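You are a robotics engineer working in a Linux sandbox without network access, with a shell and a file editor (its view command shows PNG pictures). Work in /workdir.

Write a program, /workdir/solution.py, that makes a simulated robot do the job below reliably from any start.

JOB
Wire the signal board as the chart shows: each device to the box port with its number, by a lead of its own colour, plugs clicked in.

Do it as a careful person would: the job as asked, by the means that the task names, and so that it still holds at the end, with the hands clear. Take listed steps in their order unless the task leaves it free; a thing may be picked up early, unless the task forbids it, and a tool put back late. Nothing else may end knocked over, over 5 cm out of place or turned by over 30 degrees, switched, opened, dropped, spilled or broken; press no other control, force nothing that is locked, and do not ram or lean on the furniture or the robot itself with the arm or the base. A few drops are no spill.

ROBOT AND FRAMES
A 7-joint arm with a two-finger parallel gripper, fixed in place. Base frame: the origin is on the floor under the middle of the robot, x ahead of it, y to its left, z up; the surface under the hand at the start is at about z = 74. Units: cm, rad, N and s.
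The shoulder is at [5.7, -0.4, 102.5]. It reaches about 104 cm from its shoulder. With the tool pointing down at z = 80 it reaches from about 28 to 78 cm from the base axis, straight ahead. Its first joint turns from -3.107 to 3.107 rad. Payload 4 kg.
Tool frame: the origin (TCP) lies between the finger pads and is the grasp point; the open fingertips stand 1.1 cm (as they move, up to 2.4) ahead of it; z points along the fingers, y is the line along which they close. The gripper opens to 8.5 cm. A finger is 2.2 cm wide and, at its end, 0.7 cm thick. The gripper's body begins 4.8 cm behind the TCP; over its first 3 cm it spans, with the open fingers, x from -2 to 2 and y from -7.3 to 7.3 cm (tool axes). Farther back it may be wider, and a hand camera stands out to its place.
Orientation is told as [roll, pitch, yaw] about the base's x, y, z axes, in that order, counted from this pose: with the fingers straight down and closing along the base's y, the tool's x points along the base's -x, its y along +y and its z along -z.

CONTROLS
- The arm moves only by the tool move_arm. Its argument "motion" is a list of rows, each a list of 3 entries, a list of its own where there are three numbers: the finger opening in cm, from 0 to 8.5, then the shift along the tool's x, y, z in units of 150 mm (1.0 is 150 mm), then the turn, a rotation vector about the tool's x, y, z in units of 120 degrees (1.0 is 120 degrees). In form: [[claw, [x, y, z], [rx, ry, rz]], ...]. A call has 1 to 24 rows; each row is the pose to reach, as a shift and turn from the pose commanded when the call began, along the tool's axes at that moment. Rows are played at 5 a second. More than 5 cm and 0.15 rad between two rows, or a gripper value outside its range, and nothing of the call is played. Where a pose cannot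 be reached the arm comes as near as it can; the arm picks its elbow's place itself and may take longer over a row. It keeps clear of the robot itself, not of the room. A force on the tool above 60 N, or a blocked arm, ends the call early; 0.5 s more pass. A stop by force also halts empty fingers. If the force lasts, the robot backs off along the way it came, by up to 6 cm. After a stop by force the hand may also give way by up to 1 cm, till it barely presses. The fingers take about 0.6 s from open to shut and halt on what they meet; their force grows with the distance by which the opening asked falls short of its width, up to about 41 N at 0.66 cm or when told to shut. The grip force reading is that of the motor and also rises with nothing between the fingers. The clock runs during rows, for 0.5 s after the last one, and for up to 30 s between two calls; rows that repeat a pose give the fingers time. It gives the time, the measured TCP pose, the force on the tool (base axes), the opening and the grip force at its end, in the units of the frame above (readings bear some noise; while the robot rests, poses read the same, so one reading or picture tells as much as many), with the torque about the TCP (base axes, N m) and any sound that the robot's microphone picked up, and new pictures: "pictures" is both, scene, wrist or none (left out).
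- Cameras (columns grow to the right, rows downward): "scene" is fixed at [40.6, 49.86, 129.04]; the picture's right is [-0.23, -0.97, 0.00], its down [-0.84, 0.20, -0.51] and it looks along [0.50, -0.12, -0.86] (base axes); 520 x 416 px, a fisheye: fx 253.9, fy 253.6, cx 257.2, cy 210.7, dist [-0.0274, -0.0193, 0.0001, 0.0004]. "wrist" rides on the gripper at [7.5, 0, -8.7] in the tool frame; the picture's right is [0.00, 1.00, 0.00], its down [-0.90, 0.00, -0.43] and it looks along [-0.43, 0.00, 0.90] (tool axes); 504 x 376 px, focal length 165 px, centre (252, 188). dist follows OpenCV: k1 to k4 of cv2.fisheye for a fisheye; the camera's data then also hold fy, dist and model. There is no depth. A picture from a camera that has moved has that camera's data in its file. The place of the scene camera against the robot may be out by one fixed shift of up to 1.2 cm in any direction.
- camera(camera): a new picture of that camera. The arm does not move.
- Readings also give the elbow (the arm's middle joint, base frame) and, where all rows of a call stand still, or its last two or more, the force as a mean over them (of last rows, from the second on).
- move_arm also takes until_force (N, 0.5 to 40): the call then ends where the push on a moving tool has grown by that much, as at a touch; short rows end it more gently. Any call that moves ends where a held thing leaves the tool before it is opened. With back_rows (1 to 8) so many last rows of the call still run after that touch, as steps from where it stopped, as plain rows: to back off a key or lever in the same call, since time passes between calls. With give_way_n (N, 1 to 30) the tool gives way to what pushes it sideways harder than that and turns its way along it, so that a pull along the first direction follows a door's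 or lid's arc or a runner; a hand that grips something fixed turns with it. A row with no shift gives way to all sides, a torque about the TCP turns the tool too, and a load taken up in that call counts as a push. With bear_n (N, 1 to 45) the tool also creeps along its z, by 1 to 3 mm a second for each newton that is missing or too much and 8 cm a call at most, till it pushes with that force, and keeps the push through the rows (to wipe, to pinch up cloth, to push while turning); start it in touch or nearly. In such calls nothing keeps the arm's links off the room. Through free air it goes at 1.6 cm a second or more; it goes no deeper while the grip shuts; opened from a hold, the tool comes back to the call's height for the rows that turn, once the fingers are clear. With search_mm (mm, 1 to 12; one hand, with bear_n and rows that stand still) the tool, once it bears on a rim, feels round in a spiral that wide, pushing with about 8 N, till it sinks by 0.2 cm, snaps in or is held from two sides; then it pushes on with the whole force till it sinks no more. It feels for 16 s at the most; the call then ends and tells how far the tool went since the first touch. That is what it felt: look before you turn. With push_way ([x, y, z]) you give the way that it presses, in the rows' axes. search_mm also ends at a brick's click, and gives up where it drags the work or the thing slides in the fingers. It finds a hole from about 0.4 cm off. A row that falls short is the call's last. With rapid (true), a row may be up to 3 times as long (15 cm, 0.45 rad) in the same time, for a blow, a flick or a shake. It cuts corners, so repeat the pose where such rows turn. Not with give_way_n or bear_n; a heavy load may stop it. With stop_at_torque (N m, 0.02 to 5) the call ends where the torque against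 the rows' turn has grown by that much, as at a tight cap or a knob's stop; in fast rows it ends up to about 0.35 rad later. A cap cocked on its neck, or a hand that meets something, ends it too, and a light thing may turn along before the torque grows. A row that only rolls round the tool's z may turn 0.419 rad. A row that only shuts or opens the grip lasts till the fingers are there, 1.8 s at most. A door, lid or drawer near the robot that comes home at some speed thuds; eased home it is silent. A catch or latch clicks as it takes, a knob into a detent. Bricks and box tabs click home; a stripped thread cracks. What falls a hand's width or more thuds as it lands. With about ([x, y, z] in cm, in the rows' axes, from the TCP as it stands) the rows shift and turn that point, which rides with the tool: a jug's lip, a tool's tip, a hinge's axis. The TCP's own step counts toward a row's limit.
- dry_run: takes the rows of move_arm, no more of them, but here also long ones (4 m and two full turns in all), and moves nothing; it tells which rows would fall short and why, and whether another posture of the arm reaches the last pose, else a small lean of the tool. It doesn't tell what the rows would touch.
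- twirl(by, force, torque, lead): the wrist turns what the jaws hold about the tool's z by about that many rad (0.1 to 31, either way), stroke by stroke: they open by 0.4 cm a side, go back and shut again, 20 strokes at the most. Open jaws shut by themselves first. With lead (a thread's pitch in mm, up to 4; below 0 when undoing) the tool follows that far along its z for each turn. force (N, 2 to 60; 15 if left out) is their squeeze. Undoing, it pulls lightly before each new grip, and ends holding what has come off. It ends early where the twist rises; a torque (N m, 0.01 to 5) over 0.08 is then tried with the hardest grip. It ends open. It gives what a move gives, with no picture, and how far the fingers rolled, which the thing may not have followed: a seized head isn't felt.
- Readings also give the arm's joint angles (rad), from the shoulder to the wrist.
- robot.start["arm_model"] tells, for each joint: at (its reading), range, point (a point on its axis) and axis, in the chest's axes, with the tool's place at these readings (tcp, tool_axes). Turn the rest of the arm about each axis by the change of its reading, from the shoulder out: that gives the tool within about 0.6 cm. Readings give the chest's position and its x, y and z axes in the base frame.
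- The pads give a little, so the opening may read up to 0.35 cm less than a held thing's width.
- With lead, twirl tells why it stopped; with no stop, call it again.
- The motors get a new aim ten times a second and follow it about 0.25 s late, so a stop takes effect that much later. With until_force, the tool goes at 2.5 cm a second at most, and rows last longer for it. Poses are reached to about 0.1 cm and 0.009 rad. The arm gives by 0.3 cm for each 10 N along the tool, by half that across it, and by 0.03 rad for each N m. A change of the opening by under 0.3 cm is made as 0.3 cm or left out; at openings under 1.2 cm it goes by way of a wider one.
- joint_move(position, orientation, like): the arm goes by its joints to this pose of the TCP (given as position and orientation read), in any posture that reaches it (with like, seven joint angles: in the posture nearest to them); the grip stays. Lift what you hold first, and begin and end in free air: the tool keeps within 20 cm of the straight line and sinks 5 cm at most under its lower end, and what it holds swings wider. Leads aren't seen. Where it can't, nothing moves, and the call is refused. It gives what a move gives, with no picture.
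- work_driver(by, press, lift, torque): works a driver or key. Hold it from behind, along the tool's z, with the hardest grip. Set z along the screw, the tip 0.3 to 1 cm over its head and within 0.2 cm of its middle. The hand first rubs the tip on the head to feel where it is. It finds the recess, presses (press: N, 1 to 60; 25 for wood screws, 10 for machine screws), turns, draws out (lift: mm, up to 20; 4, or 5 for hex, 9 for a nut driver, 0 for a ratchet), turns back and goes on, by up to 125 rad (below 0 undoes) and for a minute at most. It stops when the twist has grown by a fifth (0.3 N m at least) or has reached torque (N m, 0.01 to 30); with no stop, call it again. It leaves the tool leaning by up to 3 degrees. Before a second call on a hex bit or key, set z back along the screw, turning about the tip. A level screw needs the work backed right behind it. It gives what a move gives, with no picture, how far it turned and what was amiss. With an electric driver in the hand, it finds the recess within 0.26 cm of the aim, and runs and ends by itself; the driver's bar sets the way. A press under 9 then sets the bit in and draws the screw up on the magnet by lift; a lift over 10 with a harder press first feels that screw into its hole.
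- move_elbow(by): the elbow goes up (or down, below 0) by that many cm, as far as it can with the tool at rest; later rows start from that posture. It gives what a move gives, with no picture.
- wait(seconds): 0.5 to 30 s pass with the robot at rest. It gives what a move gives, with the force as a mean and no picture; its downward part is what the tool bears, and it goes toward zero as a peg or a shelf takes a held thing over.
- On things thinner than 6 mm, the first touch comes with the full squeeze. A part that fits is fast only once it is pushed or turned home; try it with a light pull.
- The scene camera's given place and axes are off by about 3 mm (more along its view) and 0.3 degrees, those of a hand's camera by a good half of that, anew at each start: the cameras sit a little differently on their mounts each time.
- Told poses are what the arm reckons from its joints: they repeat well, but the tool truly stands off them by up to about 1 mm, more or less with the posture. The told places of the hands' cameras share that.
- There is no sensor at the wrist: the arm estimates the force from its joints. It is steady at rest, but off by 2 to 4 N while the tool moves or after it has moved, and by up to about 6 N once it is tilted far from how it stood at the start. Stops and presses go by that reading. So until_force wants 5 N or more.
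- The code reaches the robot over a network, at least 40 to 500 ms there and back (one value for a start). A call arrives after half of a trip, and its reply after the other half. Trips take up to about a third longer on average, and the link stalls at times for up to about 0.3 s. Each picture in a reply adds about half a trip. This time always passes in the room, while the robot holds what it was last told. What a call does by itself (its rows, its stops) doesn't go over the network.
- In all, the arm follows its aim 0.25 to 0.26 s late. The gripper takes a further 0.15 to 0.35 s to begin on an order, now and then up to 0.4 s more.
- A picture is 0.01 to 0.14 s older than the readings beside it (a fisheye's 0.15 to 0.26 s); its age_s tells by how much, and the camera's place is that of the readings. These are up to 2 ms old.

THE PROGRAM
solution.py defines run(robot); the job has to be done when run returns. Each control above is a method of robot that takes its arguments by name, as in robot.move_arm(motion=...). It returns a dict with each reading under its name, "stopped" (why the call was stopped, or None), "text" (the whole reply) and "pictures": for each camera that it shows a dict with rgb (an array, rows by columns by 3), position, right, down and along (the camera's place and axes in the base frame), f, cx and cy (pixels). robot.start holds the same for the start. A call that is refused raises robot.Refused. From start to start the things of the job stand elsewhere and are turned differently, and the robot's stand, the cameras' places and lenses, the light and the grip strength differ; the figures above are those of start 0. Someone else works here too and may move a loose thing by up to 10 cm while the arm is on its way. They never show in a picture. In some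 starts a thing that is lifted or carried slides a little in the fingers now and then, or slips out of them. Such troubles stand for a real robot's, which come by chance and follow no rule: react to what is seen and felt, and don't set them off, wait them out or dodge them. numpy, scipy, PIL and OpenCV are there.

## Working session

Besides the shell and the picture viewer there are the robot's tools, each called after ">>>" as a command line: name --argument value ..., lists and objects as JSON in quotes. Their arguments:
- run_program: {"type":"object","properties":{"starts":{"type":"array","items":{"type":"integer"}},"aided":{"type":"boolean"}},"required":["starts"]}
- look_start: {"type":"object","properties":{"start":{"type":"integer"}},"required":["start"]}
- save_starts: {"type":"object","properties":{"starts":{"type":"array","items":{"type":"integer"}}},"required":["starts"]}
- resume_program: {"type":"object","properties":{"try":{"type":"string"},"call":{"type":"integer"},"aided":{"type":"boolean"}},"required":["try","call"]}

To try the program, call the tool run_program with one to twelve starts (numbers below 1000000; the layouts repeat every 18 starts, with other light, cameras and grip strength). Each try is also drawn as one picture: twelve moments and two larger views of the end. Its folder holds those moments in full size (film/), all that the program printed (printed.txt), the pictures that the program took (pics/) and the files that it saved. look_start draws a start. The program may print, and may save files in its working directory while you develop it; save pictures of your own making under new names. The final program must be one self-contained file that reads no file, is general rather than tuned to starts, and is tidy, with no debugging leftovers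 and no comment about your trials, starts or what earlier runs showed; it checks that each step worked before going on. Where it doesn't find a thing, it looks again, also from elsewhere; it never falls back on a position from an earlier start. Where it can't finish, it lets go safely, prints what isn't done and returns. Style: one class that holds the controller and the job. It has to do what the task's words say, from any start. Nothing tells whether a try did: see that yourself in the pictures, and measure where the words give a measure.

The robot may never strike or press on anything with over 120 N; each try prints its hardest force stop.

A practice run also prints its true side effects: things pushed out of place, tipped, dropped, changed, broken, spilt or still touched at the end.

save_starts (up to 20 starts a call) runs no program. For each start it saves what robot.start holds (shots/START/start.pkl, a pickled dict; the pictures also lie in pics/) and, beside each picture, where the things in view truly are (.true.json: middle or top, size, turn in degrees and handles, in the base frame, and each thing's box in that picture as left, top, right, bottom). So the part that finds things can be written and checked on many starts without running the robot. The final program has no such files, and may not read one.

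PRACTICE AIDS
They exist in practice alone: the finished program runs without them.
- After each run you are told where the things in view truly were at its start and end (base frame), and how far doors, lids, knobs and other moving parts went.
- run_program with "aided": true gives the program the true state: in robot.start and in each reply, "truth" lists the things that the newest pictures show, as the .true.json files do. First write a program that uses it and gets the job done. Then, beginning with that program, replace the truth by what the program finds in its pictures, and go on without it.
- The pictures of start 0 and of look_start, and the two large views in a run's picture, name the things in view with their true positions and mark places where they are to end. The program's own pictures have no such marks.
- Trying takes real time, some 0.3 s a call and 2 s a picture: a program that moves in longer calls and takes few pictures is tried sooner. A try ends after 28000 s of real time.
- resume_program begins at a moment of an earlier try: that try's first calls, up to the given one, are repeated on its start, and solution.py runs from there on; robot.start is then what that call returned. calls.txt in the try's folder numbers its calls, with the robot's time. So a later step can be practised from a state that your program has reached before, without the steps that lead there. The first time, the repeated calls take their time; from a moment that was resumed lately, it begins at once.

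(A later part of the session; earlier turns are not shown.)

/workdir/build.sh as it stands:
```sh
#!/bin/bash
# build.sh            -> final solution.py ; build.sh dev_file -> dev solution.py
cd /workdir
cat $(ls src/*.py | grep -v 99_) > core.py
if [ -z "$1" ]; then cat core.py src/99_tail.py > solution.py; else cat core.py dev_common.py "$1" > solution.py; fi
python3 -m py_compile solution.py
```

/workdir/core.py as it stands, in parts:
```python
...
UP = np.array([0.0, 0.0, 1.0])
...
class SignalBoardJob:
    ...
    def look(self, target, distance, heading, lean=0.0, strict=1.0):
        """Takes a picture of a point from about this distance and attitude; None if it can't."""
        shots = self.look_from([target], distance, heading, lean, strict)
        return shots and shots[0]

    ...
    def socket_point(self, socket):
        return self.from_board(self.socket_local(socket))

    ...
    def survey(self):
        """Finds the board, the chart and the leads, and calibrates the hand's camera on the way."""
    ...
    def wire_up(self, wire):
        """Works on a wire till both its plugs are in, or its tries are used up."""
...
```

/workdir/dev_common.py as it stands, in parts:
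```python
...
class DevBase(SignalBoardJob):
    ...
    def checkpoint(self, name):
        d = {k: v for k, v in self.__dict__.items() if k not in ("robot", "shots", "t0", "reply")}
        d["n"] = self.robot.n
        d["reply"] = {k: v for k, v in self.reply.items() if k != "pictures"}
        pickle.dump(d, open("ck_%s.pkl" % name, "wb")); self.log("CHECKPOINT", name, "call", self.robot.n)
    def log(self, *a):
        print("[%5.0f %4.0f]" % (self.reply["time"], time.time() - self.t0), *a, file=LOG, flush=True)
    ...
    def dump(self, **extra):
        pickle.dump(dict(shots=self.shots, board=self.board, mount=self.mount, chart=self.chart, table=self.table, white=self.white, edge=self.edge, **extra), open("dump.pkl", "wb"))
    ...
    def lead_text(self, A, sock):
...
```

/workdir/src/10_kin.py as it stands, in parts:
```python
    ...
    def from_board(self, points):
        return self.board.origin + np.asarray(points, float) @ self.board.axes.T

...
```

```bash
cd /workdir && cat src/50_plugs.py src/60_grasp.py
```

```text
    # ----------------------------------------------------------------- plugs

    def tint(self, shot, colour):
        """How surely each pixel has this colour of lead, or is as "dark" as a pin, from 0 to 1."""
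        if colour not in shot.tints:
            red, green, blue = np.moveaxis(shot.rgb / self.white, -1, 0)
            top = np.maximum(np.maximum(red, green), blue)
            light = np.percentile(top[shot.free > 0], 80)
            if colour == "dark":
                shot.tints[colour] = ramp(top / light, 0.75, 0.25).astype(np.float32)
            else:
                excess = {"yellow": np.minimum(red - blue, 1.3 * (green - blue)) - 1.5 * np.maximum(green - red, 0),
                          "blue": np.minimum(blue - red, 1.7 * (blue - green)),
                          "red": np.minimum(red - blue, 1.3 * (red - green) - 0.6 * np.maximum(green - blue, 0))}[colour]
                shot.tints[colour] = ramp(excess / (top + 0.1 * light), 0.12, 0.5).astype(np.float32)
        return shot.tints[colour]

    def from_above(self, shot, image, middle, reach, scale, height):
        """The image laid on a level square at that height, and the places of its cells."""
        steps = np.arange(-reach * scale, reach * scale + 1) / scale
        x, y = np.meshgrid(steps + middle[0], steps + middle[1], indexing="ij")
        points = np.stack([x, y, 0 * x + height], -1)
        return sample(image, self.project(shot, points)), points

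    def plug_score(self, shot, colour, centres, ways):
        """How much each pose looks like a plug in the picture: about 1 for a clear one."""
        sight = unit(centres - self.eye(shot)[0])
        side = unit(np.cross(ways, sight))
        frame = np.stack([ways, side, np.cross(ways, side)], -2)

        def mean(name, spots):
            pixels = self.project(shot, centres[..., None, :] + np.array(spots) @ frame)
            return (sample(self.tint(shot, name), pixels) * sample(shot.free, pixels)).mean(-1)

        barrel = mean(colour, [(s, k, np.sqrt(0.64 - k * k)) for s in (-0.85, 0, 0.85) for k in (-0.55, 0, 0.55)])
        beside = mean(colour, [(s, k, 0) for s in (-0.8, 0, 0.8) for k in (-1.2, 1.2)] + [(-2.2, -0.9, 0), (-2.2, 0.9, 0)])
        nut = mean(colour, [(1.75, -0.3, 0.7), (1.75, 0.3, 0.7), (2.7, 0, 0.3)])
        boot = mean(colour, [(-1.8, 0, 0.3), (-2.3, 0, 0.2)])
        pin = mean("dark", [(2.6, 0, 0.3), (2.9, 0, 0.2)])
        around = mean("dark", [(2.9, -1.0, 0), (2.9, 1.0, 0)])
        return barrel * (0.45 + 0.15 * boot + 0.4 * pin) - 0.4 * beside - 0.4 * nut - 0.1 * around

    def spot_plugs(self, shot, colours=COLOURS, height=None):
        """The plugs in one picture, taken to lie level at this height."""
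        scale, found = 5, []
        height = self.table + PLUG_RADIUS if height is None else height
        eye = self.eye(shot)[0]
        middle = eye + shot.tool[:, 2] * (eye[2] - height) / max(-shot.tool[2, 2], 0.5)
        ways = level(np.radians(np.arange(0, 360, 10)))
        shifts = np.array([(x, y, 0) for x in np.arange(-0.8, 0.81, 0.2) for y in np.arange(-0.8, 0.81, 0.2)])
        for colour in colours:
            view, points = self.from_above(shot, self.tint(shot, colour) * shot.free, middle, 36, scale, height)
            depth = cv2.distanceTransform((view > 0.45).astype(np.uint8), cv2.DIST_L2, 5) / scale
            depth[(depth > 1.9) | (length(points - eye) > 2.0 * (eye[2] - height)) | self.hidden(points, eye)] = 0
            for _ in range(24):
                cell = np.unravel_index(np.argmax(depth), depth.shape)
                if depth[cell] < 0.55:
                    break
                depth[length(points - points[cell]) < 1.5] = 0
                centres, tried = np.broadcast_arrays(points[cell] + shifts[:, None], ways)
                score = self.plug_score(shot, colour, centres, tried)
                best = np.unravel_index(np.argmax(score), score.shape)
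                if score[best] > 0.55:
                    found.append(Record(colour=colour, centre=centres[best], way=tried[best], score=score[best]))
        return self.distinct(found)

    def hidden(self, points, eye):
        """Which points the devices or the chart cover, seen from the eye."""
        covered = np.zeros(points.shape[:-1], bool)
        start, ends = self.to_board(eye), self.to_board(points)
        for height in (0.0, -1.0, -2.0, -3.0):
            crossing = start + (ends - start) * ((height - start[2]) / (ends[..., 2:] - start[2]))
            covered |= ((np.abs(crossing[..., 1]) < PITCH * SLOTS / 2) & (crossing[..., 0] < DEVICE_SPAN[1])
                        & (crossing[..., 0] > DEVICE_SPAN[0] - (1.0 if height < 0 else 0)) & (ends[..., 2] < height))
        if self.chart is not None:
            start, ends = ((p - self.chart.origin) @ self.chart.axes for p in (eye, points))
            crossing = start + (ends - start) * (start[0] / (start[0] - ends[..., :1] - 1e-6))
            covered |= (ends[..., 0] > 0) & (np.abs(crossing[..., 1]) < CHART_SIZE[0] / 2)
        return covered | (np.abs(self.to_board(points)[..., 1]) > 62)

    @staticmethod
    def distinct(plugs):
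        kept = []
        for plug in sorted(plugs, key=lambda p: -p.score):
            if all(length(plug.centre - other.centre) > 1.45 for other in kept):
                kept.append(plug)
        return kept

    def outline_distance(self, shot, pixels, centre, way, part):
        """Signed distance, in pixels, from the outline of one part of a plug."""
        frame = axes_from(way, np.cross(way, centre - self.eye(shot)[0]))
        circle = level(np.arange(16) * np.pi / 8) @ frame.T
        rims = self.project(shot, np.concatenate([centre + place * way + radius * circle for place, radius in part]))
        corners = rims[cv2.convexHull(rims.astype(np.float32), returnPoints=False)[:, 0]]
        normals = unit(np.roll(corners, -1, 0) - corners) @ [[0, -1], [1, 0]]
        return (pixels @ normals.T - (corners * normals).sum(1)).max(1)

    def fit_plug(self, shots, plug, stiffness, side=None):
        """Fits a plug's outline to the pictures.

        Its pose changes along, across and above itself, then in yaw and pitch; the
        stiffness tells how firmly each of these five is held to the given pose.
        """
        side = unit(np.cross(UP, plug.way)) if side is None else side
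        frame = np.array([plug.way, side, np.cross(plug.way, side)])

        def pose(change):
            return plug.centre + change[:3] @ frame, unit(frame[0] + change[3:] @ frame[1:] / TIP)

        def misfit(change, views):
            centre, way = pose(change)
            errors = [change * stiffness]
            for shot, pixels, tint, dark, weight in views:
                barrel, boot, nut, pin = (ramp(self.outline_distance(shot, pixels, centre, way, part), 1.2, -1.2)
                                          for part in (BARREL, BOOT, NUT, PIN))
                facing = np.dot(way, self.eye(shot)[0] - centre) > 0
                body = np.maximum(barrel, boot) * (1 - nut * facing)
                errors += [weight[0] * (body - tint), weight[1] * (1 - nut) * (pin - dark)]
            return np.concatenate(errors)

        change = np.zeros(5)
        for margin in (0.7, 0.35):
            centre, way = pose(change)
            views = []
            for shot in shots:
                size = shot.f / np.dot(centre - self.eye(shot)[0], self.eye(shot)[1][:, 2])
                steps = np.arange(-int(5 * size), 5 * size, max(1, int(size / 7)))
                pixels = np.round(self.project(shot, centre)) + np.stack(np.meshgrid(steps, steps), -1).reshape(-1, 2)
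                gap = [self.outline_distance(shot, pixels, centre, way, part) / size for part in (BARREL, NUT, PIN)]
                weight = np.array([gap[0] < margin, (gap[2] < margin) & (gap[1] > 0.1) & (gap[0] > 0.1)])
                weight = weight * sample(shot.free, pixels) * (steps[1] - steps[0]) * 7 / size
                used = weight.any(0)
                if used.any():
                    views.append((shot, pixels[used], *(sample(self.tint(shot, name), pixels[used])
                                                        for name in (plug.colour, "dark")), weight[:, used]))
            change = least_squares(misfit, change, args=(views,), loss="soft_l1", f_scale=0.5, max_nfev=12, xtol=1e-3).x
        centre, way = pose(change)
        score = min(self.plug_score(shot, plug.colour, centre, way) for shot in shots)
        return Record(colour=plug.colour, centre=centre, way=way, score=score, change=change)

    def measure(self, shots, colour, around, reach):
        """The plugs of this colour near a point, in any attitude, from two pictures."""
        def best_of(centres, ways):
            centres, ways = np.broadcast_arrays(centres[:, None], ways)
            score = sum(self.plug_score(shot, colour, centres, ways) for shot in shots) / len(shots)
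            score[centres[..., 2] + TIP * ways[..., 2] < self.table] = 0
            best = np.unravel_index(np.argmax(score), score.shape)
            return Record(colour=colour, centre=centres[best], way=ways[best], score=score[best])

        def directions(headings, pitches):
            headings, pitches = grid(headings, pitches)
            return np.cos(pitches)[:, None] * level(headings) + np.sin(pitches)[:, None] * UP

        eye, height = self.eye(shots[0])[0], self.table + PLUG_RADIUS
        view, points = self.from_above(shots[0], self.tint(shots[0], colour) * shots[0].free, around, int(reach) + 4, 5, height)
        depth = cv2.distanceTransform((view > 0.45).astype(np.uint8), cv2.DIST_L2, 5) / 5
        solid = cv2.erode(self.tint(shots[1], colour), np.ones((5, 5)))
        shifts = np.column_stack(grid(*[[-0.6, -0.3, 0, 0.3, 0.6]] * 2, [-0.3, 0, 0.3]))
        found = []
        for _ in range(40):
            cell = np.unravel_index(np.argmax(depth), depth.shape)
            if depth[cell] < 0.55:
                break
            depth[length(points - points[cell]) < 1.0] = 0
            centres = points[cell] + np.outer(np.arange(0, 9, 0.35), (eye - points[cell]) / (eye[2] - height))
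            centres = centres[(sample(solid, self.project(shots[1], centres)) > 0.5) & (self.fixture_gap(centres) > 0.3)
                              & (length((centres - around)[:, :2]) < reach + 1)]
            if len(centres):
                plug = best_of(centres, directions(np.radians(np.arange(0, 360, 15)), np.radians(np.arange(-75, 31, 15))))
                if plug.score > 0.35:
                    near = np.array([-0.15, 0, 0.15])
                    found.append(best_of(plug.centre + shifts, directions(heading_of(plug.way) + near, np.arcsin(plug.way[2]) + near)))
        plugs = [self.fit_plug(shots, plug, 1.0) for plug in self.distinct(found)[:5] if plug.score > 0.55]
        for k, plug in enumerate(plugs):
            if plug.centre[2] < height + 0.15 and abs(plug.way[2]) < 0.1:
                flat = Record(colour=colour, centre=np.append(plug.centre[:2], height), way=level(heading_of(plug.way)))
                plugs[k] = self.fit_plug(shots, flat, np.array([1, 1, 1000, 1, 1000]))
        return self.distinct([plug for plug in plugs if plug.score > 0.7 and self.fixture_gap(plug.centre) > 0.3])

    def in_clear_view(self, shot, points):
        eye = self.eye(shot)[0]
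        pixels = self.project(shot, points)
        inside = (np.abs(pixels - shot.centre) < shot.centre - 12).all(-1) & (sample(shot.free, pixels - [0, -10]) > 0.9)
        return inside & (length(points - eye) < 1.7 * (eye[2] - self.table)) & ~self.hidden(points, eye)

    def take_stock(self, shot):
        """Brings the list of loose plugs and the map of what lies on the table up to date."""
        found = [plug for plug in self.spot_plugs(shot) if plug.score > 0.65]
        unseen = [plug for plug in self.loose if not self.in_clear_view(shot, plug.centre)]
        self.loose = self.distinct(found + unseen)
        coloured = cv2.dilate(np.max([self.tint(shot, colour) for colour in COLOURS], 0), np.ones((3, 3)))
        seen = self.in_clear_view(shot, self.ground)
        self.clutter[seen] = sample(coloured, self.project(shot, self.ground[seen])) > 0.5
        return found

    def room_at(self, points):
        """Distance on the table to the nearest lead seen there."""
        room = cv2.distanceTransform((~self.clutter).astype(np.uint8), cv2.DIST_L2, 5) * 0.4
        return sample(room, (points - self.ground[0, 0]) @ self.board.axes[:, 1::-1] / 0.4)

    # -------------------------------------------------------------- grasping

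    @staticmethod
    def grasp_poses(centres, ways, leans, flips, skews, rolls, bites):
        """Tool poses that pinch a plug's barrel with a corner of the pads.

        The fingers lean towards the camera's side, which is that of the plug's tip
        or, flipped, of its tail; they may be skewed and rolled against the plug,
        and they reach past its axis by the bite.
        """
        pitch = np.arcsin(np.clip(ways[..., 2], -1, 1)) * (1 - 2 * flips)
        heading = heading_of(ways) + np.pi * flips + skews
        axes = (attitude(np.stack([heading, pitch, rolls], -1)) @ DOWN_AXES
                @ attitude(np.stack([0 * leans, leans, 0 * leans], -1)))
        slope = np.maximum(np.abs(np.sin(leans)), 1e-6)
        inward = np.minimum(bites / slope / 2, FINGER_HALF_WIDTH)
        spot = np.stack([np.sign(leans) * (inward - FINGER_HALF_WIDTH), 0 * leans,
                         FINGER_END - (bites - inward * slope) / np.cos(leans)], -1)
        return centres - (axes @ spot[..., None])[..., 0], axes

    def pose_cost(self, positions, axes, opening, margin=0.0, floor=0.1):
        """Cost of hand poses by reach and clearance; inf where one is not possible."""
        points, radii = self.hand_at(positions, axes, opening, with_plug=False)
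        gap = self.fixture_gap(points) - radii - margin
        low = points[..., 2] - radii - self.table - 1.5 * margin
        cost = np.full(len(positions), np.inf)
        free = (gap[:, :PADS].min(1) > 0.1) & (gap[:, PADS:].min(1) > 0.4) & (low.min(1) > floor)
        if free.any():
            joints, awkward = self.postures(positions[free], axes[free])
            cost[free] = (awkward + np.where(self.arm_gap(joints) > 1, 0, np.inf) + ramp(gap[free].min(1), 1.2, 0)
                          + self.tangle(points[free], radii).max(1))
        return cost

    @staticmethod
    def way_back(axes, way):
        """The direction in which fingers with these axes leave a plug without sweeping along it."""
        fingers = axes[..., 2]
        return unit(0.8 * unit((fingers @ way)[..., None] * way - fingers) - fingers + 0.5 * UP)

    def plan_grasp(self, plug, styles):
        """The best grasp of a plug in one of these styles; all but the rough ones are fit for plugging."""
        raised = plug.centre[2] > self.table + PLUG_RADIUS + 0.2
        for_plugging = styles is not ROUGH
        if for_plugging:
            places = [GRIP_PLACE, GRIP_PLACE + 0.4]
            skews, rolls, bites = ([0, -10, 10], range(-180, 180, 15), [BITE, 0.9]) if raised else ([0, -8, 8], [0], [BITE])
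        else:
            places = [0, 1.3]
            skews, rolls, bites = (([0], range(-180, 180, 20), [0.4, 0.9]) if raised else
                                   ([0, -12, 12, -24, 24, -34, 34], [0, -9, 9], [BITE, 0.35]))
        style, places, skews, rolls, bites = grid(range(len(styles)), places, np.radians(skews), np.radians(rolls), bites)
        leans, flips, wish = np.array(styles)[style].T
        wish = (wish + (places > places[0]) + (8 if for_plugging else 4) * np.abs(skews)
                + 2.5 * np.abs(rolls) * length(plug.way[:2]) + 2 * (bites.max() - bites))
        positions, axes = self.grasp_poses(plug.centre + np.outer(places, plug.way), plug.way, np.radians(leans),
                                           flips, skews, rolls, bites)
        openings = (READY, READY - 0.6)
        cost = np.array([wish + READY - opening + self.pose_cost(positions, axes, opening)
                         + self.crowding(positions, axes, opening) for opening in openings])
        starts = positions + 5 * self.way_back(axes, plug.way)
        hopeful = cost.min(0) < min(cost.min() + 5, 12)
        cost[:, ~hopeful] = np.inf
        if hopeful.any():
            cost[:, hopeful] += self.pose_cost(starts[hopeful], axes[hopeful], READY)
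        narrow, best = np.unravel_index(np.argmin(cost), cost.shape)
        if not np.isfinite(cost[narrow, best]):
            return None
        return Record(position=positions[best], axes=axes[best], cost=cost[narrow, best], for_plugging=for_plugging,
                      flat=not raised, opening=openings[narrow] + 2.0 * abs(skews[best]),
                      info=np.array([leans[best], *np.degrees([skews[best], rolls[best]]), bites[best], places[best], openings[narrow], cost[narrow, best]]))

    def any_grasp(self, plug, styles):
        """A grasp fit for plugging, unless it is much worse than a rough one or has just failed."""
        missed = sum(length(plug.centre - point) < 1.5 for point in self.misses)
        grasp = None if missed % 2 else self.plan_grasp(plug, styles)
        if grasp is None or grasp.cost > 5:
            rough = self.plan_grasp(plug, ROUGH)
            if rough and (grasp is None or rough.cost + 4 < grasp.cost):
                grasp = rough
        if grasp:
            grasp.cost += 2.5 * (not grasp.for_plugging) + 1.5 * missed
        return grasp

    def bend_of(self, plug):
        """1 where the lead's other plug lies to the right of this one, -1 to the left, 0 if unknown."""
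        right = np.cross(plug.way, UP)
        mates = [other.centre - plug.centre for other in self.loose if other.colour == plug.colour
                 and 1.5 < length(other.centre - plug.centre) < 7 and other.way @ plug.way > 0.6]
        return np.sign(min(mates, key=lambda m: abs(m @ plug.way) + abs(length(m) - 3.4)) @ right) if mates else 0

    def crowding(self, positions, axes, opening):
        """Grows with the share of the fingertips that would come down on leads."""
        points, radii = self.hand_at(positions, axes, opening, with_plug=False)
        low = ramp(points[:, :PADS, 2] - radii[:PADS] - self.table, 1.5, 0.3) * (radii[:PADS] > 0)
        return 12 * (low * (self.room_at(points[:, :PADS]) < 0.15)).sum(1) / np.maximum(low.sum(1), 4)

    def inspect(self, colour, point, side, reach, heading, base):
        """The plugs of this colour within reach of a point, measured from two places."""
        shots = self.look_from([point - base * side, point + base * side], 16 + 0.5 * reach, heading, 0.2, 0.6)
        if shots is None:
            return []
        self.take_stock(shots[1])
        plugs = self.measure(shots, colour, point, reach)
        for plug in plugs:
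            self.trace("measured", self.to_board(plug.centre) + [0, 0, 4], np.degrees([heading_of(plug.way), np.arcsin(plug.way[2])]), plug.score)
        return plugs

    def forget(self, plug):
        self.loose = [other for other in self.loose if length((other.centre - plug.centre)[:2]) > 1.5]

    def feel_table(self):
        """Lowers the fingertips till they are just clear of the table, and gives its height."""
        position, axes = self.aim
        self.glide(position - 0.6 * UP, step=0.08, until_force=5.5)
        points, radii = self.hand_at(self.position, self.axes, self.opening)
        height = (points[:, 2] - radii).min()
        if height > self.table + 0.25:
            raise Trouble("the fingers met something beside the plug")
        self.glide(np.append(position[:2], self.position[2] + 0.08), axes)
        return height

    def take(self, plug, grasp):
        """Pinches a measured plug and lifts it a little."""
        self.misses.append(plug.centre.copy())
        self.opening = grasp.opening
        back = self.way_back(grasp.axes, plug.way)
        if not self.travel(grasp.position + 5 * back, grasp.axes):
            raise Trouble("the plug is out of reach")
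        self.glide(grasp.position + 1.2 * back, step=1.2)
        if not self.glide(grasp.position, step=0.3, rest=1, until_force=9) and length(self.position - grasp.position) > 0.3:
            raise Trouble("the fingers met something beside the plug")
        if grasp.flat and grasp.for_plugging:
            plug.centre[2] += self.feel_table() - self.table
        self.trace("closing")
        width = self.grip(0.0)
        way = self.axes.T @ plug.way
        centre = self.axes.T @ (plug.centre - self.position)
        self.trace("grip", width, self.reply["grip_force"], centre, way, grasp.info, np.degrees(angles_of(self.axes)))
        if abs(width - 2 * PLUG_RADIUS) > (0.16 if grasp.for_plugging else 0.5):
            raise Trouble("the fingers did not close on the plug alone")
        self.misses.pop()
        self.forget(plug)
        self.held = Record(colour=plug.colour, centre=centre * [1, 0, 1], way=unit(way * [1, 0, 1]))
        self.glide(grasp.position + 3 * UP, step=1.0)
        self.check_hold()

    def check_hold(self):
        if abs(self.reply["grip_width"] - 2 * PLUG_RADIUS) > 0.5:
            raise Trouble("the plug slipped out of the fingers")

    def release(self):
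        self.grip(READY)
        self.held = None

    def set_down(self, centres, ways, cost, styles, bend=0):
        """Lets go of the held plug in the best of these poses from which it can be taken in the best style.

        It is brought in from the side of its mate, so that the two are drawn apart.
        """
        cost = cost + sum(3 * (length(centres - point) < 4) for point in self.misses)
        order = np.argsort(cost)[:500]
        centres, ways, zero = centres[order], ways[order], np.zeros(len(order))
        lean, flip, _ = min(styles, key=lambda style: style[2])
        positions, axes = self.grasp_poses(centres, ways, zero + np.radians(lean), zero + flip, zero, zero, zero + BITE)
        cost = cost[order] + self.pose_cost(positions, axes, READY) + self.pose_cost(positions + 5 * UP, axes, READY)
        kept, tips = grid(np.argsort(cost)[:120], [0.0, 0.45, -0.45])
        centres, ways = centres[kept], ways[kept]
        side = np.sign(self.held.way[0])
        lean = np.pi / 2 - np.arctan2(abs(self.held.way[0]), self.held.way[2]) + np.arcsin(ways[:, 2]) - tips
        axes = attitude(np.column_stack([heading_of(ways) + np.pi * (side < 0), side * lean, 0 * lean]))
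        positions = centres - axes @ self.held.centre + np.outer(0.15 + 1.8 * np.abs(tips), UP)
        starts = positions + 3.5 * UP + 6 * bend * unit(np.cross(ways, UP))
        cost = (cost[kept] + 3 * np.abs(tips) + self.pose_cost(positions, axes, READY, floor=-1.0)
                + self.pose_cost(starts, axes, READY))
        for best in np.argsort(cost)[:4]:
            if np.isfinite(cost[best]) and self.travel(starts[best], axes[best]):
                self.glide(positions[best] + 1.5 * UP, step=1.0)
                self.glide(positions[best], step=0.3, until_force=7)
                self.release()
                self.glide(positions[best] + 2 * UP - 3 * axes[best][:, 2])
                self.trace("set down", self.to_board(centres[best]), np.degrees(heading_of(ways[best])), tips[best], cost[best])
                return centres[best]
        raise Trouble("there is no place to lay the plug")

    def lay_within_reach(self, styles, bend):
        """Lays a loose lead's plug on a free spot where it can be taken for plugging; gives that spot."""
        start, way = self.position + self.axes @ self.held.centre, self.axes @ self.held.way
        now = heading_of(way) if abs(way[2]) < 0.9 else angles_of(self.axes)[0]
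        u, v, heading = grid(np.arange(self.edge + 6, 24, 3.0), np.arange(-48, 49, 3.0), np.radians(np.arange(-100, 101, 20)))
        centres, ways = self.from_board(np.column_stack([u, v, 0 * u + PLUG_RADIUS - BOARD_HEIGHT])), level(heading)
        mates = centres + 4 * bend * np.cross(ways, UP)
        room = np.min([np.minimum(self.room_at(spots), self.fixture_gap(spots))
                       for spots in [centres + s * ways for s in (-4, -1, 2, 4)] + [mates]], 0)
        wrist = centres - 27 * ways - self.arm.point[0]
        cost = (length(centres - start) / 10 + 0.7 * np.abs(wrap(heading - now)) + 6 * ramp(room, 4.0, 1.5)
                + 8 * ramp(length(wrist[:, :2]), 62, 72) + 3 * ramp(length(centres[:, :2]), 62, 76)
                + sum(3 * ramp(self.to_board(mates + s * ways)[:, 0], self.edge + 10, self.edge + 1) for s in (-14, 2)))
        return self.set_down(centres, ways, np.where(room > 1.5, cost, np.inf), styles, bend)

    def stand_free_end(self, anchor, styles):
        """Stands the second plug on its tip in front of the board, pointing away from the first; gives its place."""
        u, aside, skew = grid(self.lane() - np.array([1.0, 2.5]), np.arange(-12, 13, 2.0), [-0.3, 0, 0.3])
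        tips = self.from_board(np.column_stack([u, self.slot_v(anchor[1]) + aside, 0 * u + 0.4 - BOARD_HEIGHT]))
        ways = unit(level(heading_of(tips - self.socket_point(anchor)) + skew) - 0.37 * UP)
        cost = (np.abs(length(tips - self.position) - 9) / 5 + np.abs(skew)
                + 6 * ramp(self.room_at(tips - 1.5 * ways), 4.0, 1.0))
        return self.set_down(tips - TIP * ways, ways, cost, styles)
```

```bash
cd /workdir && cat src/70_insert.py src/80_job.py
```

```text
    # -------------------------------------------------------------- plugging

    def upright_poses(self, point, bearings, held=None):
        """Tool poses that hold the plug pin down with its tip at the point, the hand standing off along the bearings."""
        held = held or self.held or USUAL_HOLD
        lean = -np.arctan2(held.way[0], held.way[2])
        axes = attitude(np.column_stack([bearings + np.pi * (lean > 0), 0 * bearings + lean, 0 * bearings]))
        return point - axes @ (held.centre + TIP * held.way), axes

    def rate_bearings(self, socket, held=None):
        """The bearings from which the hand might plug into a socket, and their costs."""
        bearings = np.radians(np.arange(-175, 180, 5))
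        positions, axes = self.upright_poses(self.socket_point(socket) - PIN_LENGTH * UP, bearings, held)
        cost = sum(self.pose_cost(positions - back * axes[:, :, 2], axes, READY - 0.5) for back in (0, 6))
        usual_side = self.sweep if socket[0] == "device" else -self.sweep
        cost += np.abs(np.abs(bearings) - np.pi / 2) + 1.2 * (usual_side * bearings < 0)
        return bearings, cost + 3 * ramp(np.abs(bearings), 1.4, 0.7)

    def plan_insertion(self, socket, side=0):
        """The bearing from which the hand best reaches a socket, if need be from the given side."""
        bearings, cost = self.rate_bearings(socket)
        best = int(np.argmin(cost + 3 * (side * bearings < 0)))
        self.trace("insertion", socket, np.degrees(bearings[best]), cost[best])
        if not np.isfinite(cost[best]):
            raise Trouble("the socket cannot be reached")
        return bearings[best]

    def styles_for(self, socket, styles):
        """These ways to pinch a plug, each made dearer by the trouble of reaching the socket in it."""
        extra = []
        for angle in np.radians([lean for lean, _, _ in styles]):
            held = Record(centre=USUAL_HOLD.centre * [np.sign(angle), 1, 1],
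                          way=np.array([np.sign(angle) * np.cos(angle), 0, abs(np.sin(angle))]))
            extra.append(min(self.rate_bearings(socket, held)[1].min(), 20))
        return [(lean, flip, wish + more - min(extra)) for (lean, flip, wish), more in zip(styles, extra)]

    def hover(self, socket, bearing, height):
        positions, axes = self.upright_poses(self.socket_point(socket) + height * UP, np.array([bearing]))
        return self.station(positions[0], axes[0])

    def lane(self):
        return (self.edge + PLATE_SPAN[0]) / 2

    def carry_lead(self, socket, bearing, bend):
        """Hoists a lead by its held plug, stands its free end in front of the board and goes to the device.

        Gives the point on which the free end was stood.
        """
        goal = self.hover(socket, bearing, 2.0)
        side = -np.sign(bearing)
        offsets = np.arange(-4.0, 14.0)
        spots = np.column_stack([0 * offsets + self.lane() + 2.3 + 1.4 * bend * side, self.slot_v(socket[1]) + side * offsets, 0 * offsets - BOARD_HEIGHT])
        spot = spots[np.argmin(np.abs(offsets - 9) + 20 * ramp(self.room_at(self.from_board(spots)), 5.0, 0.0)), :2]
        along = heading_of(-side * self.board.axes[:, 1])
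        slant = goal[4] + np.radians(42)
        inner = PLATE_SPAN[0] - 3

        def over(u, v, height, heading, lean):
            """The station from which the free end hangs over this spot."""
            offset = 7.5 * level(heading) - 1.3 * bend * level(heading - np.pi / 2)
            return np.array([*(self.from_board([u, v, height]) + offset), heading, lean, 0.0])

        def hoist(here):
            chains, extra = [], []
            u0, v0, _ = self.to_board(here[:3] - 7.5 * level(here[3]))
            beside = u0 > inner and abs(v0) > PLATE_SPAN[2]
            start = np.array([max(u0, inner), np.sign(v0) * max(abs(v0), 30) if beside else v0])
            gate = np.array([inner, np.sign(v0) * 28]) if beside else spot
            for pull, swing, ease in zip(*grid([0.0, 0.3, 0.6, 1.0], [0.0, 0.5], [0.0, 0.35, 0.7])):
                hoisted = over(*(start + pull * (gate - start)), 30, here[3] + swing * (along - here[3]), slant)
                chain = [(here + hoisted) / 2 + [0, 0, 2, 0, 0, 0], hoisted]
                if beside:
                    chain.append(over(*gate, 30, (hoisted[3] + along) / 2, slant))
                chains.append([here] + [self.eased(station, ease) for station in chain + [over(*spot, 29, along, slant)]])
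                extra.append(20 * pull + 10 * swing + 15 * ease)
            return chains, np.array(extra)

        def land(here):
            stood = [over(*spot, height, along, goal[4] * share) for height, share in ((11, 1.0), (13, 0.7), (15, 0.3))]
            return [[here, low, goal + [0, 0, 2.5, 0, 0, 0], goal] for low in stood], np.array([0, 10, 20])

        if not self.take_route(hoist):
            raise Trouble("there is no way to the front of the board")
        self.note(self.robot.wait(seconds=3))
        self.trace("hanging")
        if not self.take_route(land, step=1.5):
            raise Trouble("there is no way to the device")
        return self.from_board([*spot, -BOARD_HEIGHT])

    def carry_free_end(self, anchor, socket, bearing):
        """Takes the second plug over the first one to its socket."""
        goal = self.hover(socket, bearing, 2.0)
        base = self.socket_point(anchor)
        raising = np.sign(self.held.way[0])

        def plan(here):
            chains, extra = [], []
            for top, slant in zip(*grid([18.0, 15.0, 12.0], [0.7, 1.0, 0.4])):
                up = np.array([*here[:2], base[2] + 10, here[3], (here[4] + goal[4] + raising * slant) / 2, here[5] / 2])
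                up[:2] += 0.2 * (base - here[:3])[:2]
                over = np.array([*(base + self.board.axes @ [-3, 0, top]), goal[3], goal[4] + raising * slant, 0])
                above = np.array([*goal[:2], base[2] + top - 3, goal[3], goal[4] + raising * 0.35, 0])
                above[:2] += (2 * level(bearing) + 0.2 * (base - goal[:3]))[:2]
                chains.append([here, up, over, above, goal + [0, 0, 3, 0, 0, 0], goal])
                extra.append(3 * (18 - top) + 5 * abs(slant - 0.7))
            return chains, np.array(extra)

        if not self.take_route(plan, rest=2):
            raise Trouble("there is no way to the socket")

    def tip_height(self, socket):
        tip = self.position + self.axes @ (self.held.centre + TIP * self.held.way)
        return tip[2] - self.socket_point(socket)[2]

    def peck(self, socket, position, axes, clear):
        """Lowers the pin lightly at one spot; gives how high its tip then is over the board."""
        over = position + clear * UP
        lifted = np.append(self.aim[0][:2], over[2])
        self.play(self.line(lifted, axes, 1.0) + self.line(over, axes, 1.0, (lifted, axes)))
        self.glide(position + (clear - 1.3) * UP, step=0.12, until_force=6)
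        return self.tip_height(socket)

    def find_hole(self, socket, bearing):
        """Feels for the socket with the pin; gives the height at which the tip meets the board's top."""
        positions, axes = self.upright_poses(self.socket_point(socket), np.array([bearing]))
        position, axes = positions[0], axes[0]
        out, across = level(bearing), np.cross(UP, level(bearing))
        surface = self.peck(socket, position - 1.4 * self.board.axes[:, 0], axes, 0.7)
        spots = np.column_stack(grid(np.arange(-4, 5), np.arange(-2, 3))).astype(float)
        spots[:, 0] += spots[:, 1] % 2 / 2
        spots *= [0.25, 0.21]
        tried = []
        for a, b in spots[np.argsort(np.hypot(spots[:, 0], 1.7 * spots[:, 1]), kind="stable")][:21]:
            shift = a * out + b * across
            height = self.peck(socket, position + shift, axes, surface + 0.3)
            tried.append(float(round(height - surface, 2)))
            if height < surface - 0.18:
                self.trace("PECKS", socket, round(surface, 2), tried, np.array([a, b]))
                pivot = self.socket_point(socket) + (surface - 0.3) * UP
                tilt = turn(np.cross(UP, -0.5 * shift) / TIP)
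                self.aim = (pivot + tilt @ (np.append((position + shift)[:2], self.position[2]) - pivot), tilt @ axes)
                return surface
        self.trace("pecks", surface, tried)
        raise Trouble("the pin did not find the socket")

    def push_home(self, socket, surface):
        """Pushes the plug in, rocking it in widening circles, as it jams unless it stands straight."""
        position, axes = self.aim
        straight = position + axes @ self.held.centre
        log = []
        for radius, force in ((0, 9), (0, 17), (0, 19), (0.22, 19), (0, 19), (0.32, 20), (0, 20), (0.42, 22), (0, 24), (0.3, 26)):
            drift = (self.position + self.axes @ self.held.centre - straight) * [1, 1, 0]
            if not log:
                drift *= 0
            sink = np.clip(0.07 * (force + self.idle - self.reply["ft_force"][2]), 0.05, 0.7)
            position = position - np.clip(0.6 * drift, -0.1, 0.1) - sink * UP
            circle = [(position + radius * level(a), axes) for a in np.linspace(0, 2.25 * np.pi, 10 * (radius > 0))]
            self.play(self.line(position, axes, 0.25) + circle + [(position, axes)])
            log.append("%.2f/%.0f" % (self.tip_height(socket) - surface, self.reply["ft_force"][2] - self.idle))
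            if self.clicked or self.tip_height(socket) < surface - PIN_LENGTH - 0.7:
                break
        self.trace("PUSH", self.clicked, " ".join(log), (self.position + self.axes @ self.held.centre - self.socket_point(socket))[:2], (straight - self.socket_point(socket))[:2])
        self.glide(self.position + 0.05 * UP, axes, step=0.5)
        return self.clicked

    def insert(self, socket, bearing):
        """Plugs the held plug into a socket, lets go and backs away."""
        self.check_hold()
        self.idle = self.reply["ft_force"][2]
        self.clicked = False
        surface = self.find_hole(socket, bearing)
        if not self.push_home(socket, surface):
            raise Trouble("the plug did not click in")
        self.seated.add(socket)
        self.grip(READY - 0.5)
        self.held = None
        position, axes = self.aim
        clear = (position - 3 * axes[:, 2] + 0.5 * level(bearing), axes)
        self.play(self.line(*clear, step=1.5) + self.line(position - 9 * axes[:, 2] + 1.5 * level(bearing), start=clear))
        self.opening = READY

    def unplug(self, socket, wire):
        """Takes a plug out of its socket again, in a grasp fit for plugging."""
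        self.seated.remove(socket)
        try:
            tip = self.socket_point(socket) - PIN_LENGTH * UP
            positions, axes = self.upright_poses(tip, np.array([self.plan_insertion(socket, -wire.bend)]))
            self.take(Record(colour=wire.colour, centre=tip + TIP * UP, way=-UP),
                      Record(position=positions[0], axes=axes[0], opening=READY, flat=False, for_plugging=True, info=0))
        except Trouble:
            self.seated.add(socket)
            raise

    # ------------------------------------------------------------------- job

    def trace(self, *words):
        pass

    def survey(self):
        """Finds the board, the chart and the leads, and calibrates the hand's camera on the way."""
        self.take_ready_posture()
        self.grip(READY)
        for x, y in ((58, 6), (58, -20), (58, 30), (45, 0), (72, 0)):
            shot = self.look(np.array([x, y, self.table + BOARD_HEIGHT]), 44, 0, 0.25)
            self.board = shot and self.spot_board(shot)
            if self.board:
                break
        else:
            raise Trouble("the board was not found")
        self.chart = Record(origin=self.board.origin, axes=self.board.axes, low=(20, -60, -9), high=(60, 60, 28))
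        overview = shot
        for aside in (0, 15, -15):
            shot = self.look(self.from_board([26, aside, 0]), 48, 0, 0.7)
            if shot and self.find_chart(shot):
                break
        views = [self.look(self.from_board([3, v, 0]), distance, heading, lean) for v, distance, heading, lean in
                 ((4, 20, 1.5, 0.35), (0, 21, 0, 0.1), (0, 20, 0, 0.65), (-4, 20, -1.5, 0.35))]
        height = self.feel_height()
        scans = [self.look(self.from_board([u, v, -BOARD_HEIGHT]), 30, 0, 0.1) for u, v in
                 ((-4, -28), (18, -28), (18, 30), (-4, 30))]
        views, scans = [s for s in views if s], [s for s in scans if s]
        if not self.calibrate(views + scans, height):
            raise Trouble("the board could not be measured")
        self.read_table(overview)
        self.wires = self.read_wiring(views)
        if not self.wires:
            raise Trouble("the labels could not be read")
        self.sweep = 1 if self.to_board(self.arm.point[0])[1] < 0 else -1
        self.wires.sort(key=lambda wire: self.sweep * wire.port[1])
        u, v = np.meshgrid(np.arange(self.edge - 3, 40, 0.4), np.arange(-60, 60, 0.4), indexing="ij")
        self.ground = self.from_board(np.stack([u, v, 0 * u + 0.3 - BOARD_HEIGHT], -1))
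        self.clutter = np.zeros(u.shape, bool)
        for shot in scans:
            self.take_stock(shot)

    def scan(self, point, distance=28):
        shot = self.look(point, distance, heading_of(point), 0.15, strict=0.5)
        return self.take_stock(shot) if shot else []

    def scan_table(self):
        for u, v in ((-4, -28), (18, -30), (18, 30), (-4, 30), (-12, 0), (30, 36), (30, -36), (4, 48), (4, -48), (17, 0)):
            self.scan(self.from_board([u, v, -BOARD_HEIGHT]), 30)

    def best_of(self, plugs, rate, styles):
        """The plug with the least sum of its rating and its grasp's cost, and that grasp."""
        best = (np.inf, None, None)
        for plug in sorted(plugs, key=rate):
            grasp = rate(plug) < best[0] and self.any_grasp(plug, styles)
            if grasp and rate(plug) + grasp.cost < best[0]:
                best = (rate(plug) + grasp.cost, plug, grasp)
        return best[1:]

    def search(self, wire, points, rate):
        """Looks round each point in turn for a plug in any attitude that can be grasped."""
        for point in points:
            plugs = self.inspect(wire.colour, point, self.board.axes[:, 1], 8.0, heading_of(self.board.axes[:, 0]), 5.0)
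            plug, grasp = self.best_of(plugs, rate, wire.styles)
            if plug:
                return plug, grasp
        return None, None

    def surroundings(self, point):
        """Points on the table that cover the area round this one, nearest first."""
        u, v, _ = self.to_board(point)
        places = [(np.clip(u + a, self.lane(), 18), v + b, 1 - BOARD_HEIGHT) for a in (0, -11, 11) for b in (0, -11, 11)]
        places = sorted(set(places), key=lambda place: np.hypot(place[0] - u, place[1] - v))
        return list(self.from_board(places))

    def find_lead(self, wire, bend):
        """A measured plug of a loose lead of the wire's colour, and a grasp for it."""
        def rate(plug):
            u, v, _ = self.to_board(plug.centre)
            return u / 3 - 5 * self.sweep * np.sign(v) - 2.5 * bend * self.bend_of(plug)

        if wire.end is not None:
            point, wire.end = wire.end, None
            plug, grasp = self.search(wire, self.surroundings(point), lambda p: length(p.centre - point) / 2)
            if plug:
                wire.bend = self.bend_of(plug) or wire.bend * (length(plug.centre - point) < 2.5)
                return plug, grasp
        while self.stale:
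            self.scan(self.stale.pop())
        for _ in range(4):
            rough, grasp = self.best_of([p for p in self.loose if p.colour == wire.colour], rate, wire.styles)
            if rough is None:
                self.scan_table()
                continue
            self.trace("chosen", rough.colour, self.to_board(rough.centre), np.degrees(heading_of(rough.way)), grasp.for_plugging, self.bend_of(rough))
            heading = heading_of(rough.centre) + 0.5 * wrap(heading_of(rough.way) - heading_of(rough.centre)) * grasp.for_plugging
            plugs = self.inspect(wire.colour, rough.centre, np.cross(UP, rough.way), 2.0, heading, 3.5)
            plug, grasp = self.best_of(plugs, lambda p: 3 * length(p.centre - rough.centre), wire.styles)
            if plug:
                wire.bend = self.bend_of(plug)
                return plug, grasp
            self.forget(rough)
            self.scan(rough.centre)
        raise Trouble("no %s lead could be found" % wire.colour)

    def find_free_end(self, wire, anchor):
        """The measured second plug of a lead that has one end in the anchor socket, and a grasp for it."""
        base = self.socket_point(anchor)

        def rate(plug):
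            known = any(length(plug.centre - other.centre) < 1.2 and plug.way @ other.way > 0.9 for other in wire.others)
            if known or length(plug.centre - base) > 28:
                return np.inf
            return length(plug.centre - wire.end) / 4 + 6 * abs(self.bend_of(plug))

        return self.search(wire, [p for p in self.surroundings(wire.end) if length(p - base) < 24], rate)

    def take_lead(self, wire):
        """Takes a loose lead by one plug; False if it first had to be laid within reach."""
        plug, grasp = self.find_lead(wire, -np.sign(self.plan_insertion(wire.device)))
        wire.end = plug.centre
        self.take(plug, grasp)
        self.stale.append(plug.centre - 4 * plug.way)
        self.loose = [p for p in self.loose if p.colour != plug.colour or length(p.centre - plug.centre) > 5.5]
        if not grasp.for_plugging:
            wire.end = self.lay_within_reach(wire.styles, wire.bend)
            return False
        self.clutter &= segment_distance(self.ground, plug.centre + 2 * plug.way, plug.centre - 17 * plug.way) > 6
        wire.others = [p for p in self.loose if p.colour == wire.colour]
        return True

    def plug_first_end(self, wire):
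        bearing = self.plan_insertion(wire.device, -wire.bend)
        wire.end, wire.moves = self.carry_lead(wire.device, bearing, wire.bend), 0
        self.insert(wire.device, bearing)

    def anchor_of(self, wire):
        return next((socket for socket in (wire.device, wire.port) if socket in self.seated), None)

    def advance(self, wire):
        """Takes the next step that a wire needs."""
        anchor = self.anchor_of(wire)
        if anchor is None:
            wire.styles = self.styles_for(wire.device, STEEP)
            if self.take_lead(wire):
                self.plug_first_end(wire)
            return
        socket = wire.port if anchor == wire.device else wire.device
        wire.styles = self.styles_for(socket, SHALLOW)
        plug, grasp = self.find_free_end(wire, anchor) if wire.moves < 4 else (None, None)
        self.trace("FREE END", self.to_board(wire.end)[:2], plug and (self.to_board(plug.centre) + [0, 0, 4], np.degrees([heading_of(plug.way), np.arcsin(plug.way[2])]), grasp.for_plugging))
        if plug is None:
            self.unplug(anchor, wire)
            self.plug_first_end(wire)
            return
        wire.end, wire.moves = plug.centre, wire.moves + 1
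        self.take(plug, grasp)
        if grasp.for_plugging:
            bearing = self.plan_insertion(socket)
            self.carry_free_end(anchor, socket, bearing)
            self.insert(socket, bearing)
        else:
            wire.end = self.stand_free_end(anchor, wire.styles)

    def recover(self, wire):
        """Gets the hand free after a step that failed, laying down what it holds."""
        if self.held is not None:
            wire.end = self.position + self.axes @ self.held.centre
            if abs(self.grip(0.0) - 2 * PLUG_RADIUS) > 0.6:
                self.held = None
        if self.held is None:
            self.grip(max(self.opening, READY))
            self.glide(self.aim[0] + 2 * UP - 3 * self.axes[:, 2], step=1.0)
            return
        self.glide(self.aim[0] + 4 * UP, step=1.0)
        anchor = self.anchor_of(wire)
        wire.end = self.stand_free_end(anchor, wire.styles) if anchor else self.lay_within_reach(STEEP, wire.bend)

    def is_done(self, wire):
        return {wire.device, wire.port} <= self.seated

    def wire_up(self, wire):
        """Works on a wire till both its plugs are in, or its tries are used up."""
        step = self.advance
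        for _ in range(16):
            if self.is_done(wire):
                break
            try:
                step(wire)
                step = self.advance
            except Trouble as trouble:
                self.trace("TROUBLE", trouble)
                step = self.recover
        return self.is_done(wire)
```

```bash
cd /workdir && for d in runs/035_*; do echo "== $d"; cut -c1-200 $d/log.txt | tail -4; done; cat sm.py; cat off.py
```

```text
== runs/035_start1
[    9    7] swing True 9.1s
[   52   62] survey [51.21 16.97 78.04] 18
[   52   62] CHECKPOINT w0 call 26
== runs/035_start10
[    8    6] swing True 8.4s
[   50   49] survey [56.15  1.98 78.01] 18
[   50   49] CHECKPOINT w0 call 26
== runs/035_start11
[    9    5] swing True 8.9s
[   56   63] survey [56.24 11.94 78.04] 18
[   56   63] CHECKPOINT w0 call 26
== runs/035_start12
[    9    6] swing True 8.9s
[   50   62] survey [56.37  1.99 78.04] 18
[   50   62] CHECKPOINT w0 call 26
== runs/035_start13
[    9    6] swing True 8.9s
[   52   62] survey [46.27 11.94 78.07] 16
[   52   62] CHECKPOINT w0 call 26
== runs/035_start14
[    7    6] swing True 7.4s
[   58   73] survey [51.2   6.96 78.03] 18
[   58   73] CHECKPOINT w0 call 30
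== runs/035_start15
[    9    6] swing True 8.7s
[   50   50] survey [66.25  1.85 78.07] 18
[   50   50] CHECKPOINT w0 call 26
== runs/035_start16
[   27   30] elbow [ 1.14 -0.46  1.11  2.28  0.85  0.47 -0.57] -> [ 0.56 -0.19  0.83  2.28 -0.18  0.33  0.46] [-0.01  0.02 -0.03] 4.2s
[   40   45] elbow [ 1.15  0.49  0.78  2.21 -0.04  0.34 -0.94] -> [ 0.87  0.42  0.38  2.2   0.51  0.38 -1.49] [ 0.01 -0.01  0.01] 2.3s
[   62   78] survey [51.14  7.03 77.99] 18
[   62   78] CHECKPOINT w0 call 32
== runs/035_start17
[    9    5] swing True 8.8s
[   51   50] survey [61.22  1.95 78.04] 17
[   51   50] CHECKPOINT w0 call 26
== runs/035_start3
[    9    6] swing True 9.1s
[   54   61] survey [51.34 11.98 78.08] 18
[   54   61] CHECKPOINT w0 call 26
== runs/035_start6
[    8    5] swing True 8.5s
[   57   54] survey [61.17 17.01 78.03] 18
[   57   54] CHECKPOINT w0 call 26
== runs/035_start9
[    9    6] swing True 8.9s
[   51   60] survey [51.27  6.98 78.06] 18
[   51   60] CHECKPOINT w0 call 26
import sys,glob,re
# compact summary of logs: sm.py run-number [starts]
for d in sorted(glob.glob('/workdir/runs/%s_start*'%sys.argv[1]),key=lambda d:int(d.split('start')[1])):
    st=d.split('start')[1]
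    if len(sys.argv)>2 and st not in sys.argv[2:]: continue
    out=[]
    for l in open(d+'/log.txt'):
        m=re.match(r'\[ *(\d+) +\d+\] (.*)',l)
        if not m:
            if l.strip(): out.append('\n   '+l.strip()[:150])
            continue
        t,b=m.groups(); k=b.split()[0]; sh=b.split('#')[-1] if '#' in b else ''
        if k=='CHECKPOINT': out.append('\n %s@%s/%ss'%(b.split()[1],b.split()[3],t))
        elif k=='chosen': out.append('pick'+('' if 'True' in b else '(crude)'))
        elif k=='PECKS':
            s=re.match(r"PECKS \('(.)\w+', (\d)\) (\S+) \[(.*?)\]",b); out.append('%s%s:%d'%(s[1],s[2],len(s[4].split(',')))+('' if abs(float(s[3]))<0.25 else '(s%s)'%s[3]))
        elif k=='PUSH': out[-1]+='/%d%s'%(b.count('/'),'' if 'True' in b else ' NOCLICK')
        elif k=='FREE':
            n=[float(x) for x in re.findall(r'-?\d+\.?\d*',b.split('|')[0].split('#')[0])]
            if 'None' in b: out.append('B:none#%s'%sh+' '+b.split('|')[-1].split('via')[0].strip()*('|' in b))
            else: out.append('B(%.1f %.0f h%d p%d)%s'%(n[2],n[3],n[5],n[6],'' if 'True' in b else 'crude'))
        elif k=='TROUBLE': out.append('!%s#%s'%(b[8:].split(' #')[0].replace('the ','')[-42:],sh))
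        elif k=='set': out.append('set')
        elif k in('swing','measured','insertion','closing','hanging','grip','pecks','survey'): pass
        elif k=='elbow': out.append('e')
        else: out.append(b[:110])
    print('== start',st,' '.join(out))
# offline helpers
import pickle,glob,sys,numpy as np,cv2,time
from core import *
np.set_printoptions(precision=2,suppress=True,linewidth=200)
class FakeRobot:
    class Refused(Exception): pass
def load(tag):
    d=sorted(glob.glob('runs/*'+tag))[-1]
    st=int(d.split('start')[-1])
    D=pickle.load(open(d+'/dump.pkl','rb'))
    r=FakeRobot(); r.start=pickle.load(open('shots/%d/start.pkl'%(st%18),'rb'))
    j=SignalBoardJob(r); j.mount=D['mount']; j.board=D['board']; j.chart=D['chart']
    for k in ('table','white','edge'):
        if k in D: setattr(j,k,D[k])
    shots=[]
    for s in D['shots']:
        s.rgb=s.rgb.astype(np.float32); s.tints={}
        if not hasattr(s,'free'):
            rows,columns=np.indices(s.rgb.shape[:2])
            s.free=(rows<s.centre[1]+4.5+0.6*np.maximum(np.abs(columns-s.centre[0])-50,0)).astype(np.float32)
        shots.append(s)
    return j,shots,D
def save(name,ims,cols=1,scale=1):
    ims=[np.clip(i,0,255).astype(np.uint8) for i in ims]
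    ims=[np.dstack([i]*3) if i.ndim==2 else i for i in ims]
    H=max(i.shape[0] for i in ims);W=max(i.shape[1] for i in ims)
    ims=[cv2.copyMakeBorder(i,0,H-i.shape[0]+2,0,W-i.shape[1]+2,cv2.BORDER_CONSTANT) for i in ims]
    while len(ims)%cols: ims.append(ims[0]*0)
    im=np.vstack([np.hstack(ims[i:i+cols]) for i in range(0,len(ims),cols)])
    if scale!=1: im=cv2.resize(im,None,fx=scale,fy=scale,interpolation=cv2.INTER_CUBIC if scale>1 else cv2.INTER_AREA)
    cv2.imwrite('v/'+name+'.png',im[...,::-1])
def draw_plug(j,s,im,p,col=(255,0,255),k=1):
    f=axes_from(p.way,np.cross(p.way,p.centre-j.eye(s)[0])); c=np.array([level(a) for a in np.arange(16)*np.pi/8])@f.T
    for part in (BARREL,PIN):
        r=(j.project(s,np.concatenate([p.centre+a*p.way+b*c for a,b in part]))+.5)*k-.5
        cv2.polylines(im,[(cv2.convexHull(r.astype(np.float32))*16).astype(np.int32)],True,col,1,cv2.LINE_AA,4)
def bright(s): return np.clip(s.rgb*210/np.percentile(s.rgb,90),0,255).astype(np.uint8).copy()
def from_ck(tag,w):
    d=sorted(glob.glob('runs/*'+tag))[-1]
    j=SignalBoardJob.__new__(SignalBoardJob); j.__dict__.update(pickle.load(open(d+'/ck_w%d.pkl'%w,'rb'))); j.trace=lambda *a:print(*a); return j
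def put(j,q):
    j.joints=np.array(q,float); t,a,_,_=j.forward(j.joints[None]); j.position,j.axes=t[0],a[0]; j.aim=(t[0],a[0])
def why(j,chain,count=28):
    st=j.spread(chain,count)[0]; ax=attitude(st[:,3:]); q=j.joints[None].copy(); out=[]
    for k in range(count):
        a,m=j.approach_joints(q,st[k:k+1,:3],ax[k:k+1],3)
        P,R=j.hand_at(st[k,:3],ax[k],READY); gap=(np.minimum(j.fixture_gap(P),P[:,2]-j.table-0.5)-R).min()
        print(k,st[k,:3],np.degrees(st[k,3:]),a[0],"miss %.3f jump %.2f gap %.1f arm %.1f"%(m[0],np.abs(a-q).max(),gap,j.arm_gap(a)[0])); q=a
```

```bash
cd /workdir && cat > d_a.py <<'EOF'
class Limit(Exception): pass
class Dev(DevBase):
    def trace(self, *a):
        if a[0] == "FREE END" and self.robot.last.get("truth") is not None:
            a = a + ("|", self.lead_text(self.socket_point(self.wire.device) + 2.1 * UP, self.wire.device), "bend", self.wire.bend)
        super().trace(*a)
    def advance(self, wire):
        self.wire = wire; self.steps += 1
        if self.steps > 8 or self.reply["time"] > 1900: raise SystemExit
        super().advance(wire)
def run(robot):
    j = Dev(robot)
    try:
        j.survey(); j.log("survey", j.board.origin, len(j.loose))
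        for k, w in enumerate(j.wires):
            j.steps = 0; j.checkpoint("w%d" % k)
            if not j.wire_up(w): j.log("GAVE UP"); break
            if j.popped or k in (3, 8):
                j.popped = False
                for v in (10, -10): j.look(j.from_board([3, v, 0]), 27, 0, 0.7)
                j.trace("looked")
    except SystemExit: j.log("STOPPED")
    except Exception:
        j.log(traceback.format_exc()[-900:])
    j.dump()
EOF
./build.sh d_a.py
```

```text
(no output)
```

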